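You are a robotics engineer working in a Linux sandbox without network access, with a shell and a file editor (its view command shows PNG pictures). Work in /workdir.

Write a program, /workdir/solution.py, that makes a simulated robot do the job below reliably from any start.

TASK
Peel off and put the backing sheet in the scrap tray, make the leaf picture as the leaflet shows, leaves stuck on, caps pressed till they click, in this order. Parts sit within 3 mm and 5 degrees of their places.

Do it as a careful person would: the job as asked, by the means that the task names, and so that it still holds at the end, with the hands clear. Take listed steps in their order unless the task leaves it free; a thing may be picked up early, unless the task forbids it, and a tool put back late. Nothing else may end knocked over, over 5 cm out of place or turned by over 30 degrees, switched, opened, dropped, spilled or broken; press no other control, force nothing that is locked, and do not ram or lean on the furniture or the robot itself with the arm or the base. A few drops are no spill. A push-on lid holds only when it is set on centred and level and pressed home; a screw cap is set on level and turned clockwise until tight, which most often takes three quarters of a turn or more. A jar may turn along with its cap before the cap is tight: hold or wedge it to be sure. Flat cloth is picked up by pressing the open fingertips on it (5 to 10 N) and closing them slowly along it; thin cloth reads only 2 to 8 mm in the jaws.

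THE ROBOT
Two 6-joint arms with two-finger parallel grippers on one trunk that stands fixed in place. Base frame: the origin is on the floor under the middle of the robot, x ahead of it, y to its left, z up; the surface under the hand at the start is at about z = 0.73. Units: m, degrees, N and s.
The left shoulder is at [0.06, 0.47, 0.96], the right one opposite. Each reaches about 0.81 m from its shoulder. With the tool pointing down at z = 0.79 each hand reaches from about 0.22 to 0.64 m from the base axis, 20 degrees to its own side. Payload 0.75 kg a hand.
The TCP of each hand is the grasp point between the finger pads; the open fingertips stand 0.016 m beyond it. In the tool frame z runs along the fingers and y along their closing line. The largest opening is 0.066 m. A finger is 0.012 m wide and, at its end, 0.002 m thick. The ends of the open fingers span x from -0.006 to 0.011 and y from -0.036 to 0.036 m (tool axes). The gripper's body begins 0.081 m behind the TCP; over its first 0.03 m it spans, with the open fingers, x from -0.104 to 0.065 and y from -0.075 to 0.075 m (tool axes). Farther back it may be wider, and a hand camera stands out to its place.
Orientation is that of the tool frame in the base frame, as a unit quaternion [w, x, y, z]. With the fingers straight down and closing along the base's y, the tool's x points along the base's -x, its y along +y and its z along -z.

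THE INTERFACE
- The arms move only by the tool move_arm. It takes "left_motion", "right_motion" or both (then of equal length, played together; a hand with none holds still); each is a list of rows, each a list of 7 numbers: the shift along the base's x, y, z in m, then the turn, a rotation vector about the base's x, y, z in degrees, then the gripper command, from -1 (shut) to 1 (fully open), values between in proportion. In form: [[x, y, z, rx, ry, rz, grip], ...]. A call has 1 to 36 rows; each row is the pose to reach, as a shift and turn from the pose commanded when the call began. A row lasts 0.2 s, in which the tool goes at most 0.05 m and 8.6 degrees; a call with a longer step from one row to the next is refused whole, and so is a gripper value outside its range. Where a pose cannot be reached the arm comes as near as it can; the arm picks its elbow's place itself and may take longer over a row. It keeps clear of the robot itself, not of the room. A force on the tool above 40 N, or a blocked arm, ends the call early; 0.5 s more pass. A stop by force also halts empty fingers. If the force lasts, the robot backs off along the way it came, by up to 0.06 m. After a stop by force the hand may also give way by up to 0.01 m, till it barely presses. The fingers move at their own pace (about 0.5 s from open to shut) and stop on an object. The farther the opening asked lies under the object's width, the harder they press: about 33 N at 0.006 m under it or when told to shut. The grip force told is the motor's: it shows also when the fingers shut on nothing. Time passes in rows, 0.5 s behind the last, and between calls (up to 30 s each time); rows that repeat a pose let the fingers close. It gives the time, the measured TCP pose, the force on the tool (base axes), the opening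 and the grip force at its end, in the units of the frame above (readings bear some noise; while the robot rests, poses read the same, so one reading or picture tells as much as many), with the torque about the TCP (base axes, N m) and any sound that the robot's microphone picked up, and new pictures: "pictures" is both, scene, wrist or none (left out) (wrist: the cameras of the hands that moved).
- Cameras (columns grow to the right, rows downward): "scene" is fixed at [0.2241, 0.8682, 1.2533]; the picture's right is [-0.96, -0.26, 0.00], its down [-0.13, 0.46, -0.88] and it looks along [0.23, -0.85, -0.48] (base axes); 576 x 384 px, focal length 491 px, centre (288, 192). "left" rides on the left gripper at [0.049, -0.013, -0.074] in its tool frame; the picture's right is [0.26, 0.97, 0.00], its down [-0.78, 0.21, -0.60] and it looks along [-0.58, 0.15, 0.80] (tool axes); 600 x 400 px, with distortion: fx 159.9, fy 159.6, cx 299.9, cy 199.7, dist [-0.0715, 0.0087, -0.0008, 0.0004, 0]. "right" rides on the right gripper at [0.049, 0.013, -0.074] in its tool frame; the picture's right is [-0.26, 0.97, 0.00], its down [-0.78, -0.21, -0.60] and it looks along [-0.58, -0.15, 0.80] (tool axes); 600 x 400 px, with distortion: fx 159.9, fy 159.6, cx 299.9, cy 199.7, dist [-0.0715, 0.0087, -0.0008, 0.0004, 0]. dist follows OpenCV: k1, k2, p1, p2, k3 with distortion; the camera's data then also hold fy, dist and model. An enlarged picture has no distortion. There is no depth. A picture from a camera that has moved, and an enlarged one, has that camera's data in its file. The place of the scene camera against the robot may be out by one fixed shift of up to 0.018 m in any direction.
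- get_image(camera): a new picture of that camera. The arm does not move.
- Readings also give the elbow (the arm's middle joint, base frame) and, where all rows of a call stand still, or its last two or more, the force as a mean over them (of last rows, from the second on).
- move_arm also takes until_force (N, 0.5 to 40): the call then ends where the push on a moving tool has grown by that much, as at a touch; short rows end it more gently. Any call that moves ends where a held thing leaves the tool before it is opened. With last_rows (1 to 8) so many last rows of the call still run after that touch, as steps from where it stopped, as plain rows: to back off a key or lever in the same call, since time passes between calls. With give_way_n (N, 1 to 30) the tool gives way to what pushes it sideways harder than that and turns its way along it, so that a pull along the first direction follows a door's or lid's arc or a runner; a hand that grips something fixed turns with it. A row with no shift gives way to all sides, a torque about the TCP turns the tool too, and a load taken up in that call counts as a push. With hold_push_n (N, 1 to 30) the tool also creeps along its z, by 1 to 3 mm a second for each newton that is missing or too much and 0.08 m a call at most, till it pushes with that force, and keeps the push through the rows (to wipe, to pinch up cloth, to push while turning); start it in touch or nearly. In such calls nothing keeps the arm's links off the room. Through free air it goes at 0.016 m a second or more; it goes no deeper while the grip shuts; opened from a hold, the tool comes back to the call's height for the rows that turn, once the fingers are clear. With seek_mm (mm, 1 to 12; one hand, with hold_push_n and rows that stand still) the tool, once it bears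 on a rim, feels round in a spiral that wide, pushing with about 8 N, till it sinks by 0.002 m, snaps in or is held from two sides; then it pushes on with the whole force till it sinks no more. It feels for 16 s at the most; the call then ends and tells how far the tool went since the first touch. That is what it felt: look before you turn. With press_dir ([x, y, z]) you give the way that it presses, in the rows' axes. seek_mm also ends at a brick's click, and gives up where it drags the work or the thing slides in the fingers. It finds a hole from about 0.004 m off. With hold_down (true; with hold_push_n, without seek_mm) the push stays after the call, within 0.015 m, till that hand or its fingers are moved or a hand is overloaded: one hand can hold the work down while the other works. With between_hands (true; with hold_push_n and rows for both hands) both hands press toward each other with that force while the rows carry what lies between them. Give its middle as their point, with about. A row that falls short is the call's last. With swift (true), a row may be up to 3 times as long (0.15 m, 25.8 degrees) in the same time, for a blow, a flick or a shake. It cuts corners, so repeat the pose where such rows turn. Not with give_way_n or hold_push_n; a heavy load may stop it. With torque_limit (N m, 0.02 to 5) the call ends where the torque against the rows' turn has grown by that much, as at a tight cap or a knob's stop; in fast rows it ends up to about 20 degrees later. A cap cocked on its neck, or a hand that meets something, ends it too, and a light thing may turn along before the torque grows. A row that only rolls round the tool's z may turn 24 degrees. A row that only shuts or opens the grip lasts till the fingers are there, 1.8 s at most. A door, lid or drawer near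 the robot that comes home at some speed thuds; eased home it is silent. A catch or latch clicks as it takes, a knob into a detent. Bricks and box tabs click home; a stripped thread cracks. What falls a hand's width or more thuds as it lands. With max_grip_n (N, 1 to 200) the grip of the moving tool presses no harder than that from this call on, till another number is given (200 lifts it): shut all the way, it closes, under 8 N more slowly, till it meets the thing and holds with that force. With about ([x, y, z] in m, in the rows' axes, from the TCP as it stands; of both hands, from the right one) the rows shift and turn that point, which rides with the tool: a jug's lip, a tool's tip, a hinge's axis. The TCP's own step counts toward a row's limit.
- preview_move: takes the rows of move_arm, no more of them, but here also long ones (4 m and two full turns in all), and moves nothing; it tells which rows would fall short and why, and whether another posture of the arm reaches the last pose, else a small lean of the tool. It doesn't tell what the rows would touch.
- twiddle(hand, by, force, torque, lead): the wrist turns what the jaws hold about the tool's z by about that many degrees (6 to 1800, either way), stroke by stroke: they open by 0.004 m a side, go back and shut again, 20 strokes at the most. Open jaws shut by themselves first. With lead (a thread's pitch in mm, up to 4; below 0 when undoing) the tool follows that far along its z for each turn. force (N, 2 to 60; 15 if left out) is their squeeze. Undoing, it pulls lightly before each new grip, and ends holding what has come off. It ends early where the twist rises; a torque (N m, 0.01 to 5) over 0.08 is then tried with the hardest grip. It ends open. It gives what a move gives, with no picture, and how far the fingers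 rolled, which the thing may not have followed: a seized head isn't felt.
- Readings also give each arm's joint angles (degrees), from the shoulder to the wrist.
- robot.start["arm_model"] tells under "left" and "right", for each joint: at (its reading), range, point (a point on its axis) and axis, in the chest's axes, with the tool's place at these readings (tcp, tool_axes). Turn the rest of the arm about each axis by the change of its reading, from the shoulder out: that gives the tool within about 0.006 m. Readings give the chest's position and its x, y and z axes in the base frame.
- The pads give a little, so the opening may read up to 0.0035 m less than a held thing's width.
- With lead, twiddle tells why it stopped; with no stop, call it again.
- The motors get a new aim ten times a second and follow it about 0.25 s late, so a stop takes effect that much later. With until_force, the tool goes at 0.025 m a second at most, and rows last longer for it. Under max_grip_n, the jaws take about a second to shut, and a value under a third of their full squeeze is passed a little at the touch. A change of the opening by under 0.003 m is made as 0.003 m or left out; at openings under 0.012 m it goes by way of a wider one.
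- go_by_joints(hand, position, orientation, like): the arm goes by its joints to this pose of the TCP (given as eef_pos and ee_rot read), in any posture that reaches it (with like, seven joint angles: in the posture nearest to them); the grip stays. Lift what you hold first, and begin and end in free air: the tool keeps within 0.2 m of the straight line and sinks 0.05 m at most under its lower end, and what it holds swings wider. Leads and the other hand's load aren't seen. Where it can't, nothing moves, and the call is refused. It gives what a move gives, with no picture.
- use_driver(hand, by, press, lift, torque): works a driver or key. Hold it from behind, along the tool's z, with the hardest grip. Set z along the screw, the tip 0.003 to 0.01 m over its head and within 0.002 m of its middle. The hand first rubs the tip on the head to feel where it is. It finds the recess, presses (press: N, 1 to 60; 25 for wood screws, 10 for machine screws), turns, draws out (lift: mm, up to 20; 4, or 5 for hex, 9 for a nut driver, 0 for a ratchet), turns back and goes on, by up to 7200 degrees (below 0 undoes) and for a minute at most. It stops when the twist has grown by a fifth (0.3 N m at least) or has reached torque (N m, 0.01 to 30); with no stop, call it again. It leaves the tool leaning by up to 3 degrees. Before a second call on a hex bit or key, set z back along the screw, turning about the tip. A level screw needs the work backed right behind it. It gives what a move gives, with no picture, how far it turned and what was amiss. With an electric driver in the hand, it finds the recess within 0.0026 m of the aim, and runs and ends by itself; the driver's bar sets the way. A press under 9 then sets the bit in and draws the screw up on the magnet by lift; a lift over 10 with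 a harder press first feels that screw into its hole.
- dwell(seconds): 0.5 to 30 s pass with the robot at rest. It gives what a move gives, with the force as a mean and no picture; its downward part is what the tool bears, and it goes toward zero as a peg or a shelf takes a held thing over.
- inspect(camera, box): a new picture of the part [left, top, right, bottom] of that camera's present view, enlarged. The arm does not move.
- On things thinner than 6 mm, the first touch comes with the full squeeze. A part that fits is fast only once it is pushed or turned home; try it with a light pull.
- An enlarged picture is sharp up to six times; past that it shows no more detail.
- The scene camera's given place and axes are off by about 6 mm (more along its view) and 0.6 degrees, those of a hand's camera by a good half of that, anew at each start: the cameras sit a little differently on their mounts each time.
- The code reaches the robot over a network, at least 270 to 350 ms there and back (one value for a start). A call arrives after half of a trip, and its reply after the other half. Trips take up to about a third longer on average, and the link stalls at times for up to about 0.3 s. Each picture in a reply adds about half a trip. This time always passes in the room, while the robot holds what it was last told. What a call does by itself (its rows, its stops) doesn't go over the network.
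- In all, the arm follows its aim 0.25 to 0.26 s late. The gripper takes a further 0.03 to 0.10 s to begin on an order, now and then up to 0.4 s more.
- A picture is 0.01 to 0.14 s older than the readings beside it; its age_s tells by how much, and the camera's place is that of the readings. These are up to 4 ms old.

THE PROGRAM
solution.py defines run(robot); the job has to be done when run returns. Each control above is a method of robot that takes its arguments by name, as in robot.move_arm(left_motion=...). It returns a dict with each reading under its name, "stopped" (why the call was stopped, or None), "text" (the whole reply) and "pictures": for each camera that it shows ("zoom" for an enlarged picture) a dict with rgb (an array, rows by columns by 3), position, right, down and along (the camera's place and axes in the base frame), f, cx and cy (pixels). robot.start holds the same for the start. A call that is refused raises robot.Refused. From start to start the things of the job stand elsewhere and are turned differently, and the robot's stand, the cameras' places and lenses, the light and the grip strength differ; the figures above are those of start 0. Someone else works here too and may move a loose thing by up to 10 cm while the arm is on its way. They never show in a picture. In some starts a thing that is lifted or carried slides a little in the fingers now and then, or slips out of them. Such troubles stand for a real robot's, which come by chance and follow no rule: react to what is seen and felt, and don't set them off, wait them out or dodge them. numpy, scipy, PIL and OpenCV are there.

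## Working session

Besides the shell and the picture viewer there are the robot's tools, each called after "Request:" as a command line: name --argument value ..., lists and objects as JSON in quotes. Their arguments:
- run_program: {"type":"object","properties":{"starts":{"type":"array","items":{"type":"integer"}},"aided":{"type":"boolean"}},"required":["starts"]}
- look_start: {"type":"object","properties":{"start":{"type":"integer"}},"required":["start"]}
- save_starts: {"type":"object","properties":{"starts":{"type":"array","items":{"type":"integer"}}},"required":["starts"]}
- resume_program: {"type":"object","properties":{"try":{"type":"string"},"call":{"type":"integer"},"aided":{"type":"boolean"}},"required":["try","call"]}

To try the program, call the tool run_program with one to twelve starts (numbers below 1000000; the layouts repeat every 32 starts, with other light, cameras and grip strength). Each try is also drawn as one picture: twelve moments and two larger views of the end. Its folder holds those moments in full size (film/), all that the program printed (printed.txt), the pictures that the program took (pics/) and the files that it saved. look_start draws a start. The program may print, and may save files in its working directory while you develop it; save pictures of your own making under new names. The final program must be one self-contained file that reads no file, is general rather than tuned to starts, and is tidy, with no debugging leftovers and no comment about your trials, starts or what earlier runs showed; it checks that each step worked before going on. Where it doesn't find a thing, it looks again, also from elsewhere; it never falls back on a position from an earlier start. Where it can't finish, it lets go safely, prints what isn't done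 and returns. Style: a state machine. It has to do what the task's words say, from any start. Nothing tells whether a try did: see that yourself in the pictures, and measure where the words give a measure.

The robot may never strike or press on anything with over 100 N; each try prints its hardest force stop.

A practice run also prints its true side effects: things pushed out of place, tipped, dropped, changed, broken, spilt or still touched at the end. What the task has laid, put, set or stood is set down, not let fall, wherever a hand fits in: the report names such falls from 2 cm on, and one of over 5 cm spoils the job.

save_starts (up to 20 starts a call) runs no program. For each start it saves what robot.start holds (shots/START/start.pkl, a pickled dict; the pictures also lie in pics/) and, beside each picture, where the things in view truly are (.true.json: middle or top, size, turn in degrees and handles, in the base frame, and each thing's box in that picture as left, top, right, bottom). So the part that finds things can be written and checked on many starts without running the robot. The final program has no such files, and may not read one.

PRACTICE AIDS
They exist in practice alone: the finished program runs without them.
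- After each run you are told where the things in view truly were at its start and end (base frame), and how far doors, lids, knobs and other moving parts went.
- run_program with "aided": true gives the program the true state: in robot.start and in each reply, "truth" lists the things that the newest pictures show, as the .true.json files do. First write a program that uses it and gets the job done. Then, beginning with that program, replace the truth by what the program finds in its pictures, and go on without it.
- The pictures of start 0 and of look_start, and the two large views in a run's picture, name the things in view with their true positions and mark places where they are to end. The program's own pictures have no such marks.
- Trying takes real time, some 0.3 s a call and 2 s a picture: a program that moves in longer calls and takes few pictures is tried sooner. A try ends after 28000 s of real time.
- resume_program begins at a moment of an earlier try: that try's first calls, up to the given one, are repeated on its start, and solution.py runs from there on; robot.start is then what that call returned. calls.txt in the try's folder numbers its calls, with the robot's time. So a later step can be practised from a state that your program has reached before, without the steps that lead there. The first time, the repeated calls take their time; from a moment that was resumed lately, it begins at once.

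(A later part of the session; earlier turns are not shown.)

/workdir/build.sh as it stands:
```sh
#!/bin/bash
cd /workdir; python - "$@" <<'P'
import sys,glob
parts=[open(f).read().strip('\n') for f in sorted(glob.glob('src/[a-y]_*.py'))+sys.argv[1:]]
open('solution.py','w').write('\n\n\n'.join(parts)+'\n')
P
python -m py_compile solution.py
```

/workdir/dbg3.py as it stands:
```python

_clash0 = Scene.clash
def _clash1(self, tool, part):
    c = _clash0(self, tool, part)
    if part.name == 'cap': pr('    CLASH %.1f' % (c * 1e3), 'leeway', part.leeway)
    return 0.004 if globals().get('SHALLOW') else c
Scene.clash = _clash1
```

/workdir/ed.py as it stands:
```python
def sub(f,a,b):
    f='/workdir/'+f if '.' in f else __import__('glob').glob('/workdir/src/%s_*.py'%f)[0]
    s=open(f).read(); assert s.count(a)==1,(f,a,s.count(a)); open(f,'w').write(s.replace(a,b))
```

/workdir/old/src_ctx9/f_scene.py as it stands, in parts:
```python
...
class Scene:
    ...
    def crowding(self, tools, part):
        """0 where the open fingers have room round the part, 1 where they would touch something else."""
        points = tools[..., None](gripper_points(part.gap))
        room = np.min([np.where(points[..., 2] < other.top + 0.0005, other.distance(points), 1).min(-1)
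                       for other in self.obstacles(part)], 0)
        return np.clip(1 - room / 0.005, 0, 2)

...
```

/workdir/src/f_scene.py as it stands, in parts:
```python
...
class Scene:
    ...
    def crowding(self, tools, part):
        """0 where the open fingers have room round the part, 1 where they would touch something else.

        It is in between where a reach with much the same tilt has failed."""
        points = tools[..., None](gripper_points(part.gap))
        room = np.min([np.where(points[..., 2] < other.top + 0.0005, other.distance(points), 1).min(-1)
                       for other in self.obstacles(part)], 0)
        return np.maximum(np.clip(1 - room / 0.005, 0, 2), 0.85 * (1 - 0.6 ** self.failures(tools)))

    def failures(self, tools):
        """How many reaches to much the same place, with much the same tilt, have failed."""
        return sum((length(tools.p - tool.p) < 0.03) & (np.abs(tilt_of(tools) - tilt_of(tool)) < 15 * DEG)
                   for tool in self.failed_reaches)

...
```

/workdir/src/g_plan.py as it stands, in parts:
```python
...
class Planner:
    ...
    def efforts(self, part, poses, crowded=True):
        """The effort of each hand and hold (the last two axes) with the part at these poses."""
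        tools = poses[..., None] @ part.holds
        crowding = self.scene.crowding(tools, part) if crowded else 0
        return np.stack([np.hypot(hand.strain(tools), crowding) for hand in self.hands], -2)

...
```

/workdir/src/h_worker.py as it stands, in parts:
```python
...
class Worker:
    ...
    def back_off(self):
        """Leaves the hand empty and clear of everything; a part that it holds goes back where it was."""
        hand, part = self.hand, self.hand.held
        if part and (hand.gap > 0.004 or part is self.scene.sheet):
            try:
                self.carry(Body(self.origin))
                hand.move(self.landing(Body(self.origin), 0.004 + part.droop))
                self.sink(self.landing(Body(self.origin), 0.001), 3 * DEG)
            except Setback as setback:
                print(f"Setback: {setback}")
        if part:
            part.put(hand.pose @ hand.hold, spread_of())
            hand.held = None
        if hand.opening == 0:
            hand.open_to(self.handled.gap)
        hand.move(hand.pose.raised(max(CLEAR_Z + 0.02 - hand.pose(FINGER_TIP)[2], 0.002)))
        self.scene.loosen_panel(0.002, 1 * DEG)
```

```bash
cd /workdir; cut -c1-210 runs/071_start278/out.txt | grep -v nudge | sed -n 9,22p; tail -8 runs/071_start278/out.txt; sed -n 1,245p src/e_hand.py
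```

```text
    picked gap 0.0136 [-0.7 -0.  -0.  -0.2 -1.3 -0.2]
      look 7 r [ 2.1 -4.4 -1.8 -0.4 -0.3 -0.2] pin0.30/22 scr0.63/62 bac0.96/27 fra0.68/55 cap0.89/16 H[ 0.4 -0.   0.1 -0.  -0.2  0. ]
      look 9 r [ 0.4 -0.1 -0.4 -0.2 -0.1  0.1] pin0.50/13 scr0.61/64 bac0.97/33 fra0.72/52 cap0.65/25 H[ 0.8 -0.2 -0.5 -0.  -3.4  0. ]
      look 11 r [-0.4 -0.1 -0.9 -0.1  0.1  0.3] pin0.18/4 scr0.55/64 bac0.99/34 fra0.76/53 cap0.58/25 H[ 0.7 -0.  -0.5 -0.  -3.2  0. ]
    sink 10 [-0.7 -0.7  8.9  0.2  0.2  0.4] [ 1.   0.7  1.7  1.1 -0.4 -0.2]
   REPLY 732 1006.7 ['heard: snap']
     press 18 [ 0.5 -0.8 -1.   0.1  0.1 -0.2] [4.6, 3.0, 18.1]
      look 13 r [ 1.6 -0.7 -0.1  0.1 -0.2 -0.5] mat0.89/34 scr0.67/67 bac0.99/33 gre0.31/76 fra0.79/69 cap0.57/52 
PRESS_CAP c737 t1012.5 
CENTRE_PANEL c737 t1012.5 
      look 15 l [ 0.9  1.   1.3 -0.1  0.1  0.2] mat0.90/200 scr0.92/56 bac0.86/75 red0.26/154 gre0.65/176 ora0.48/152 pur0.64/57 fra0.93/106 
  REACH_FOR c742 t1024.5 frame left cost 0.11 tilt 12>12 head -6>-5 to [ 0. -1. 14.] y-0 l0
      look 17 l [-0.2 -1.4  0.2 -0.   0.1  0. ] mat0.94/96 scr0.69/43 bac0.90/100 ora0.64/190 pur0.71/187 fra0.89/146 cap0.75/55 
      look 19 l [-0.2  0.1 -0.4  0.  -0.   0. ] mat0.97/60 scr0.61/28 bac0.96/48 red0.19/29 ora0.62/188 pur0.72/165 fra0.93/91 cap0.71/32 
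    placed panel 0.31 [-0.1 -0.9 -0.4]
    placed red leaf 0.23 [0.7 0.  0. ]
    placed green leaf 0.20 [-0.4  0.5 -0.5]
    placed orange leaf 0.13 [0.2 0.3 0.2]
    placed purple leaf 0.39 [-0.8  0.9  0.4]
    placed frame 0.33 [0.7 0.7 0.1]
!! The leaf picture is finished.
END t 1146.9 calls 833 real 154 cpu 11
# ---------------------------------------------------------------- the hands

OFFSET_SIGMA = np.array([2.5, 1.2, 1.8, 3.0, 2.0, 2.5]) * DEG
PLAY_SIGMA = np.array([0.08, 0.2, 0.2, 0.25, 0.3, 0.4]) * DEG
SHIFT_SIGMA = np.array([0.015, 0.015, 0.004])
SCATTER = np.array([0.055, 0.13, 0.25, 0.1, 0.18, 0.12]) * DEG
STIFFNESS = np.array([2.5, 4.5, 4.8, 1.2, 2.6, 1.0]) / DEG
FINGER_BOX = [210, 100, 390, 220]
TRUNK_X = 0.148
HAND_CORNERS = np.array([(0.094, 0.025, -0.092), (0.094, -0.025, -0.092), (0.028, 0.102, -0.07),
                         (0.028, -0.102, -0.07), (0.053, 0, -0.185)])


class Link:
    """The robot, its newest readings, and how many clicks it has heard."""

    def __init__(self, robot):
        self.robot = robot
        self.readings = dict(robot.start)
        self.clicks = 0

    def call(self, control, **arguments):
        try:
            reply = getattr(self.robot, control)(**arguments)
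        except self.robot.Refused as refusal:
            raise Setback(f"the robot refused {control}: {refusal}")
        self.readings.update(reply)
        self.clicks += any(line.startswith("heard") and ("snap" in line or "click" in line)
                           for line in reply["text"].splitlines())
        return reply


def friction(joints):
    """How far each joint trails its aim while it slides."""
    reach = np.sin(joints[1] + 0.2) + np.sin(joints[1] + joints[2])
    return np.array([0.12, 0.2 + 0.43 * reach, 0.5, 0.17, 0.25, 0.12]) * DEG - 0.8 * SCATTER


def between(start, end, shares, point):
    """Tool poses that take a point of the tool straight from start to end, never turning to face the robot."""
    a, b = heading_of(start), heading_of(end)
    first, last = turn(-UP * a) @ start.R, turn(-UP * b) @ end.R
    axes = turn(times(a + shares * (b - a), UP)) @ turn(times(shares, turn_of(last @ first.T))) @ first
    return Pose(start(point) + times(shares, end(point) - start(point)), axes) @ Pose(-point)


class Hand:
    """One arm with its gripper and camera.

    The joints' readings are off by a fixed part and by play; both are estimated from pictures, so that
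    pose is where the tool truly is. The joints are soft: each is aimed ahead by its friction and by its sag,
    which is learnt from the readings. hold is the pose of the held part in the tool frame."""

    def __init__(self, link, side):
        self.link, self.side, self.sign = link, side, np.sign(SHOULDER[side][1])
        self.mount, self.wide, self.calibrated, self.located = None, None, False, False
        self.error = np.zeros(15)
        self.covariance = np.diag(np.r_[OFFSET_SIGMA, PLAY_SIGMA, SHIFT_SIGMA] ** 2)
        self.joints = self.aim = joints_of(side, self._read_pose())
        self.sag = np.zeros(6)
        self.opening = OPENING
        self.held, self.hold = None, None

    def reading(self, name):
        return self.link.readings[f"{self.side}_{name}"]

    def _read_pose(self):
        return Pose(self.reading("eef_pos"), Rotation.from_quat(np.roll(self.reading("ee_rot"), -1)).as_matrix())

    @property
    def gap(self):
        return self.reading("finger_gap")

    @property
    def pose(self):
        return chain_of(self.side, self.joints + self.error[:6] + self.error[6:12])[0].shifted(self.error[12:])

    def joints_for(self, tool):
        return joints_of(self.side, tool.shifted(-self.error[12:])) - self.error[:6] - self.error[6:12]

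    def strain(self, tools):
        """0 where the arm takes a pose with ease, 1 at the limit of a joint or close to the trunk."""
        joints = self.joints_for(tools)
        _, shoulder, elbow, roll, pitch, twist = np.moveaxis(joints, -1, 0) / DEG
        room = chain_of(self.side, joints)[0][..., None](HAND_CORNERS)[..., 0].min(-1) - TRUNK_X
        beyond = length(tools((0, 0, -HAND_LENGTH)) - SHOULDER[self.side]) - 0.59
        limits = [(shoulder - 52) / 16, (55 - elbow) / 27, (elbow - 140) / 25, (abs(roll) - 40) / 40,
                  (25 - pitch) / 13, (pitch - 100) / 20, abs(twist) / 1500, (abs(twist) - 135) / 30,
                  (0.04 - room) / 0.03, (abs(heading_of(tools)) / DEG - 85) / 45]
        return np.max(limits, 0) + 30 * np.maximum(beyond, 0)

    def _moved_to(self, joints):
        """Takes new joint readings; the further a joint went, the less is known of its play."""
        travel = np.abs(joints - self.joints)
        kept = np.exp(-travel / (3 * DEG))
        fade = np.r_[np.ones(6), kept, np.ones(3)]
        noise = np.r_[travel * 0.002 * DEG, PLAY_SIGMA ** 2 * (1 - kept ** 2), np.zeros(3)]
        self.error = self.error * fade
        self.covariance = self.covariance * np.outer(fade, fade) + np.diag(noise)
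        self.joints = joints

    def _play(self, aims, **options):
        """Runs rows that take the joints' aim through these values."""
        start, tools = chain_of(self.side, self.aim)[0], chain_of(self.side, aims)[0]
        twists = np.array([np.zeros(6)] + [tools[row] - start for row in range(len(aims))])
        rows = []
        for last, twist in zip(twists, twists[1:]):
            count = int(max(length((twist - last)[:3]) / 0.045, length((twist - last)[3:]) / (8 * DEG))) + 1
            rows += [[*t[:3], *t[3:] / DEG, 2 * self.opening / OPENING - 1]
                     for t in np.linspace(last, twist, count + 1)[1:]]
        reply = self.link.call("move_arm", **{f"{self.side}_motion": np.array(rows).tolist()}, **options)
        self._moved_to(joints_of(self.side, self._read_pose()))
        self.aim = self.joints if reply["stopped"] else aims[-1]
        if reply["stopped"]:
            raise Setback(f"the {self.side} arm was stopped: {reply['stopped']}")
        return reply

    def _drive(self, path, trust, loads=0.0, **options):
        """Takes the joints along the path, aiming ahead of each moving one by its friction and its load."""
        here, lead, aims = self.joints, np.zeros(6), []
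        for joints in path:
            going = np.abs(joints - here) > 0.01 * DEG
            lead = np.where(going, np.sign(joints - here) * friction(joints), lead)
            here = np.where(going, joints, here)
            aims.append(here + self.sag + lead)
        reply = self._play(np.array(aims) + loads / STIFFNESS, **options)
        if "out of reach" in reply["text"]:
            self.aim = self.joints + self.sag
        else:
            self.sag = self.sag + trust * (here - self.joints)
        return reply

    def move(self, *goals, step=0.02, trust=0.9):
        """Takes the fingertips along straight lines through the goals, easing into each."""
        path, start = [], self.pose
        for goal in goals:
            swing = abs(heading_of(goal) - heading_of(start)) + length(goal.R[2] - start.R[2])
            count = int(max(length(goal.p - start.p) / step, swing / (6 * DEG))) + 1
            shares = np.r_[np.arange(1, count), count - np.array([0.4, 0.12, 0])] / count
            path += list(self.joints_for(between(start, goal, shares, FINGER_TIP)))
            start = goal
        for rows in np.array_split(path, len(path) // (9 if self.held else 22) + 1):
            self._drive(rows, trust)

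    def miss(self, goal, point):
        """The shift of a point of the tool, and the turn, that are left to go."""
        return np.r_[goal(point) - self.pose(point), (goal - self.pose)[3:]]

    def nudge(self, goal, point, weights, trust=0.35):
        """One small step toward the goal, made with as few joints as will do: each brings its scatter."""
        pose, jacobian = chain_of(self.side, self.joints)
        effect = np.vstack([jacobian[:3] + np.cross(jacobian[3:].T, pose.R @ point).T, jacobian[3:]]) / weights[:, None]
        wanted, best = self.miss(goal, point) / weights, (np.inf, None)
        for used in np.ndindex((2,) * 6):
            columns = effect * used
            step = np.linalg.solve(columns.T @ columns + 1000 * np.eye(6), columns.T @ wanted)
            left = length(wanted - effect @ step)
            cost = left ** 2 + 100 * max(left - 0.7, 0) + np.sum((columns * SCATTER) ** 2)
            if cost < best[0]:
                best = (cost, step)
        return self._drive([self.joints + best[1]], trust)

    def settle(self, goal, point=FINGER_TIP, across=0.0007, height=0.001, angle=1.0 * DEG):
        """Steps a point of the tool to the goal, within tolerances that widen if it takes long.

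        It ends early if the tool bears on something."""
        weights, sag = np.array([across, across, height, angle, angle, angle]), self.sag
        for count in range(12):
            miss = self.miss(goal, point)
            if length(miss / weights) < max(1, 0.4 + 0.12 * count):
                return
            if count > 2 and (miss[2] < -0.0045 or (miss[2] < 0 and self.reading("contact_force")[2] > 21)):
                break
            self.nudge(goal, point, weights)
        self.sag = sag
        if length(self.miss(goal, point) / weights) > 3:
            raise Setback(f"the {self.side} hand doesn't get where it should")

    def press(self, goal, point, force):
        """Goes toward the goal and then builds up a downward push at a point of the tool."""
        path = self.joints_for(between(self.pose, goal, np.minimum(np.arange(1, 9) / 3, 1), point))
        pose, jacobian = chain_of(self.side, path[-1])
        load = jacobian.T @ np.r_[-UP, np.cross(pose.R @ point, -UP)]
        return self._drive(path, 0, times(force * np.clip((np.arange(8) - 2) / 4, 0, 1), load))

    def relax(self):
        return self._drive([self.joints] * 2, 0)

    def open_to(self, gap):
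        if gap != self.opening:
            self.opening = gap
            self.relax()

    def _placed(self, view):
        view.pose = self.pose @ self.mount @ Pose(R=self.wide.told.R.T @ view.told.R)
        for solid in finger_solids(self.gap):
            view.hide(self.pose(solid))
        return view

    def _enlarged(self, box):
        return View(self.link.call("inspect", camera=self.side, box=[int(v) for v in box])["pictures"]["zoom"])

    def picture(self):
        self.wide = View(self._drive([self.joints], 0, pictures="wrist")["pictures"][self.side])
        self.mount = self.mount or self._read_pose().inverse() @ self.wide.told
        return self._placed(self.wide)

    def zoom(self, points):
        """An enlarged picture that shows the points; it follows a plain picture from the same place."""
        pixels = np.clip(self.wide.project(points), 0, self.wide.size)
        low, high = pixels.min(0), pixels.max(0)
        half = np.clip(np.max((high - low) / self.wide.size) * 0.5, 1 / 12, 0.35) * self.wide.size
        middle = np.clip((low + high) / 2, half, self.wide.size - half)
        return self._placed(self._enlarged(np.r_[middle - half, middle + half]))

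    def calibrate(self):
        """Finds how the camera sits on the hand, from where it sees the fingertips."""
        self.picture()
        view = self._enlarged(FINGER_BOX)
        fingers = Body(Pose(), outline=finger_edges(self.gap))

        def fit_from(place):
            camera = Body(Pose(place, self.mount.R), spread_of(0.004, 0.007))
            view.pose = camera.pose @ Pose(R=self.wide.told.R.T @ view.told.R)
            fit_edges([view], [fingers], camera)
            return fingers.support, camera.pose

        fits = [fit_from(self.mount.p + shift) for shift in product((-0.008, 0, 0.008), repeat=3)]
        mount = fit_from(max(fits, key=lambda fit: fit[0])[1].p)[1]
        if fingers.match > 0.72:
            self.mount, self.calibrated = mount, True
        return self.calibrated

    def doubt(self, share):
        """Forgets a share of what is known about the arm's errors."""
        self.covariance = self.covariance + np.diag((share * np.r_[OFFSET_SIGMA, PLAY_SIGMA, SHIFT_SIGMA]) ** 2)

    def fit(self, views, bodies, screens=(), tries=16):
        """Fits the bodies and this hand's own pose to its views."""
        jacobian = chain_of(self.side, self.joints)[1]
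        root = np.linalg.cholesky(self.covariance)
        carrier = Body(self.pose, np.hstack([jacobian, jacobian, np.eye(6, 3)]) @ root)
        step, covariance = fit_edges(views, bodies, carrier, screens, tries)
        self.error = self.error + root @ step
        self.covariance = root @ covariance @ root.T + np.diag(np.r_[np.zeros(6), (PLAY_SIGMA / 4) ** 2, np.zeros(3)])
```

```bash
cd /workdir; python - <<'P'
from ed import sub
sub('f', '''        """0 where the open fingers have room round the part, 1 where they would touch something else.

        It is in between where a reach with much the same tilt has failed."""
''', '''        """0 where the open fingers have room round the part, 1 where they would touch something else."""
''')
sub('f', '''        return np.maximum(np.clip(1 - room / 0.005, 0, 2), 0.85 * (1 - 0.6 ** self.failures(tools)))
''', '''        return np.maximum(np.clip(1 - room / 0.005, 0, 2), self.wariness(tools))

    def wariness(self, tools):
        """Grows from 0 with each failure, so that another way is tried."""
        return 0.85 * (1 - 0.6 ** self.failures(tools))
''')
sub('g', '''self.scene.crowding(tools, part) if crowded else 0
''', '''self.scene.crowding(tools, part) if crowded else self.scene.wariness(tools)
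''')
sub('h', '''        if part and (hand.gap > 0.004 or part is self.scene.sheet):
            try:
''', '''        if part and (hand.gap > 0.004 or part is self.scene.sheet):
            self.scene.failed_reaches.append(hand.pose)
            try:
''')
P
cat > dbg4.py <<'P'
RESUME = ('069_start278', 681)
P
./build.sh dbg.py dbg3.py dbg4.py
```

```text
(no output)
```

Request:
resume_program --try "069_start278" --call 681

```text
start 278: the program ran to its end; ended at 1338 s after 274 calls; force stops 0; side effects: none; picture: runs/072_start278/film.png
truly, at the start (base frame, m): backing sheet middle [0.51, 0.122, 0.761], turned -90.0 degrees; scrap tray top [0.51, -0.123, 0.743], turned -90.0 degrees; inked leaf middle [0.34, 0.167, 0.75], turned -102.0 degrees; inked leaf middle [0.34, 0.257, 0.75], turned -75.0 degrees; inked leaf middle [0.34, -0.013, 0.75], turned -82.0 degrees; inked leaf middle [0.34, 0.077, 0.75], turned -110.0 degrees; window frame middle [0.51, 0.372, 0.743], turned -88.0 degrees; corner cap middle [0.296, 0.396, 0.745], turned -67.0 degrees; corner cap middle [0.262, 0.379, 0.736], turned 6.0 degrees; corner cap middle [0.384, -0.134, 0.745], turned -118.0 degrees; corner cap middle [0.365, -0.219, 0.745], turned 19.0 degrees; scrap tray middle [0.51, -0.123, 0.749], turned -90.0 degrees; picture work board middle [0.45, 0.122, 0.738], turned -90.0 degrees; foil panel middle [0.51, 0.122, 0.751], turned -90.0 degrees
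truly, at the end (base frame, m): backing sheet middle [0.508, -0.126, 0.758], turned -90.0 degrees; scrap tray top [0.51, -0.123, 0.743], turned -90.0 degrees; inked leaf middle [0.553, 0.164, 0.749], turned -64.0 degrees; inked leaf middle [0.551, 0.082, 0.749], turned -116.0 degrees; inked leaf middle [0.469, 0.164, 0.749], turned -50.0 degrees; inked leaf middle [0.468, 0.083, 0.749], turned -125.0 degrees; window frame middle [0.511, 0.123, 0.75], turned -90.0 degrees; corner cap middle [0.593, 0.205, 0.76], turned -177.0 degrees; corner cap middle [0.427, 0.205, 0.76], turned -29.0 degrees; corner cap middle [0.593, 0.039, 0.76], turned -52.0 degrees; corner cap middle [0.427, 0.039, 0.76], turned -1.0 degrees; leaf pane middle [0.446, 0.608, 0.739], turned 0.0 degrees; leaf pane middle [0.443, 0.692, 0.739], turned -94.0 degrees; leaf pane middle [0.551, 0.597, 0.739], turned 144.0 degrees; picture work board middle [0.45, 0.122, 0.738], turned -90.0 degrees; scrap tray middle [0.51, -0.123, 0.749], turned -90.0 degrees
Setback: the panel doesn't show where it was
Setback: the panel doesn't show where it was
Setback: the left hand doesn't get where it should
The leaf picture is finished.
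```

```bash
cd /workdir; cut -c1-170 runs/072_start278/out.txt | grep -v 'nudge\|look' | head -70
```

```text
resumed 936.9 937.4
PRESS_CAP c681 tNone 
  REACH_FOR c681 tNone cap right cost 0.63 tilt 42>42 head -50>54 to [  45. -132.   20.] y58 l0
    find cap 0.69/53 [-127. -256.    5.] y5 l0 0.6s
    CLASH 0.0 leeway 0.004
    picked gap 0.0136 [ 0.2 -0.   0.1 -0.  -0.9 -0. ]
!! Setback: the panel doesn't show where it was
  BACK_OFF c705 t975.6 
    sink 2 [-0.2  0.4  4.1 -0.2 -0.3 -0.2] [ 0.5 -0.4 -0.4  1.1  0.2 -0.5]
PRESS_CAP c714 t993.0 
    find cap 0.88/52 [-127. -254.    5.] y5 l0 2.3s
  REACH_FOR c720 t1000.3 cap right cost 0.77 tilt 42>42 head -50>54 to [  45. -131.   20.] y59 l0
    find cap 0.72/53 [-129. -254.    5.] y5 l0 0.7s
    CLASH 0.0 leeway 0.004
    picked gap 0.0136 [0.5 0.  0.5 0.2 0.3 0.2]
!! Setback: the panel doesn't show where it was
  BACK_OFF c748 t1043.4 
    sink 2 [-0.6  1.5  4.6  0.   0.2 -0.2] [ 0.1  0.8  1.   1.2  1.  -1.2]
PRESS_CAP c757 t1061.4 
    find cap 0.89/52 [-127. -252.    5.] y5 l0 2.5s
  REACH_FOR c763 t1068.8 frame left cost 0.11 tilt 12>12 head -5>-4 to [-61. 160.  14.] y0 l0
      before fingers 0 believed [   8.  -206.4    0.     0.     0.    -1.1] hand [470.5  69.8 764.7] 
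      after fingers [ 0.5 -0.7  0.4 -0.1 -0.2  0.1] 0.0109 
      before fingers 0.022 believed [-0.4 -3.   0.   0.   0.   0.1] hand [461.2 273.  767.8] 
      after fingers [-1.4 -1.8  0.3 -0.2  0.2  0.1] 0.0221 
  SLID [-1.2 -4.2  0.   0.   0.  -0. ] 
  REACH_FOR c784 t1108.2 cap right cost 0.02 tilt 0>0 head 30>60 to [-210. -132.    5.] y65 l0
    find cap 0.87/52 [-128. -252.    5.] y5 l0 0.7s
    CLASH 0.0 leeway 0.004
    picked gap 0.0139 [ 0.5 -0.   0.2 -0.   0.7 -0.1]
    find cap 0.83/52 [-210. -130.    5.] y5 l0 1.2s
  REACH_FOR c830 t1166.4 cap left cost 0.04 tilt 6>6 head -70>-35 to [22. 73. 20.] y-30 l0
    find cap 0.82/42 [-209. -130.    5.] y5 l0 0.6s
    CLASH 0.0 leeway 0.004
    picked gap 0.0136 [-0.7  0.  -0.4  0.   0.2  0.3]
    sink 9 [-0.3  0.5 11.4 -0.   0.2  0. ] [ 0.5 -0.3  0.9 -0.1  0.   0.1]
   REPLY 880 1235.6 ['heard: snap']
     press 18 [ 0.2  0.5 -0.6 -0.  -0.1  0.1] [-4.0, 3.0, 11.0]
PRESS_CAP c885 t1241.4 
CENTRE_PANEL c885 t1241.4 
  REACH_FOR c889 t1247.8 frame left cost 0.07 tilt 6>6 head -5>-5 to [-1.  0. 14.] y0 l0
      before fingers 0 believed [-48.4 159.6   0.    0.    0.   -0.3] hand [462.3 271.9 764.3] 
      after fingers [ 0.   0.1  0.  -0.   0.   0. ] 0.0109 
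      FAILED settle in drag (0.001, 0.002, 0.012217304763960306) {} 
        start [-2.3 -3.2  1.2 -0.5  0.1 -0.5] joints [-40.   52.6  63.7   6.7  60.8 -41.8]
!! Setback: the left hand doesn't get where it should
  BACK_OFF c915 t1283.8 
CENTRE_PANEL c917 t1287.1 
  REACH_FOR c921 t1291.4 frame left cost 0.10 tilt 6>6 head -5>-5 to [ 1.  0. 14.] y0 l0
      before fingers 0 believed [-4.6 -3.1  0.   0.   0.  -0.9] hand [507.6 110.  764.7] 
      after fingers [-0.2 -0.3  0.4  0.   0.1 -0. ] 0.0109 
      before fingers 0.022 believed [0.6 1.  0.  0.  0.  0. ] hand [512.5 113.5 765.6] 
      after fingers [-0.2  0.3 -0.   0.1  0.1  0.1] 0.0221 
  SLID [ 0.2  0.4  0.   0.   0.  -0.1] 
CENTRE_PANEL c948 t1326.4 
CHECK c952 t1330.9 
    placed panel 0.11 [ 0.2  0.2 -0.1]
    placed red leaf 0.23 [0.7 0.1 0.1]
    placed green leaf 0.20 [-0.4  0.5 -0.5]
    placed orange leaf 0.13 [0.2 0.3 0.2]
    placed purple leaf 0.38 [-0.8  0.8  0.3]
    placed frame 0.22 [ 0.5  0.4 -0.1]
!! The leaf picture is finished.
END t 1337.8 calls 955 real 276 cpu 23
```

```bash
cd /workdir; ./build.sh; awk 'length>120' solution.py | wc -l; python -m pyflakes solution.py 2>&1 | head; cp solution.py old/solution_final_073.py; cat /tmp/cmp.py
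```

```text
0
python3.13: No module named pyflakes
import numpy as np,re,sys
RUN=sys.argv[1]; D=open('/tmp/truth_%s.txt'%RUN).read().strip()
PL=np.array([41+41j,41-41j,-41+41j,-41-41j]); names='red green orange purple'.split(); rows=[]
f=lambda z:'(%4.1f,%4.1f)'%(z.real,z.imag)
for l in D.split('\n'):
    a,b,c=[np.array(x.split(),float) for x in l.split('|')]
    P=a[1]+1j*a[2]; L=b[::2]+1j*b[1::2]; C=c[::2]+1j*c[1::2]
    N=83*(np.sign((C-P).real)+1j*np.sign((C-P).imag))
    k=np.linalg.lstsq(np.c_[N,np.ones(len(N))],C,rcond=None)[0]; r=k[0]/abs(k[0]); t=np.mean(C-r*N)
    e=(L-t)/r-PL
    try: txt=open('runs/%s_start%d/out.txt'%(RUN,a[0])).read()
    except OSError: print(int(a[0]),' '.join(map(f,e)),'max %.1f abs %.1f'%(abs(e).max(),abs(L-P-PL).max())); continue
    for n,x,ab in zip(names,e,L-P-PL):
        v=[complex(*map(float,m.split()[:2])) for m in re.findall(r'placed %s leaf \S+ \[(.*)\]'%n,txt)]
        print(int(a[0]),n.ljust(6),'true',f(x),'%.1f'%abs(x),'abs %.1f'%abs(ab),'|',' '.join(map(f,v)))
        rows.append([x]+v[-5:])
if rows:
    R=np.array(rows); d=R[:,1:]-R[:,:1]
    print('true rms %.2f'%np.sqrt((abs(R[:,0])**2).mean()),'mean',R[:,0].mean().round(2)); print('est-true mean',d.mean(0).round(2),'rms',np.sqrt((abs(d)**2).mean(0)).round(2),'max',abs(d).max(0).round(2))
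```

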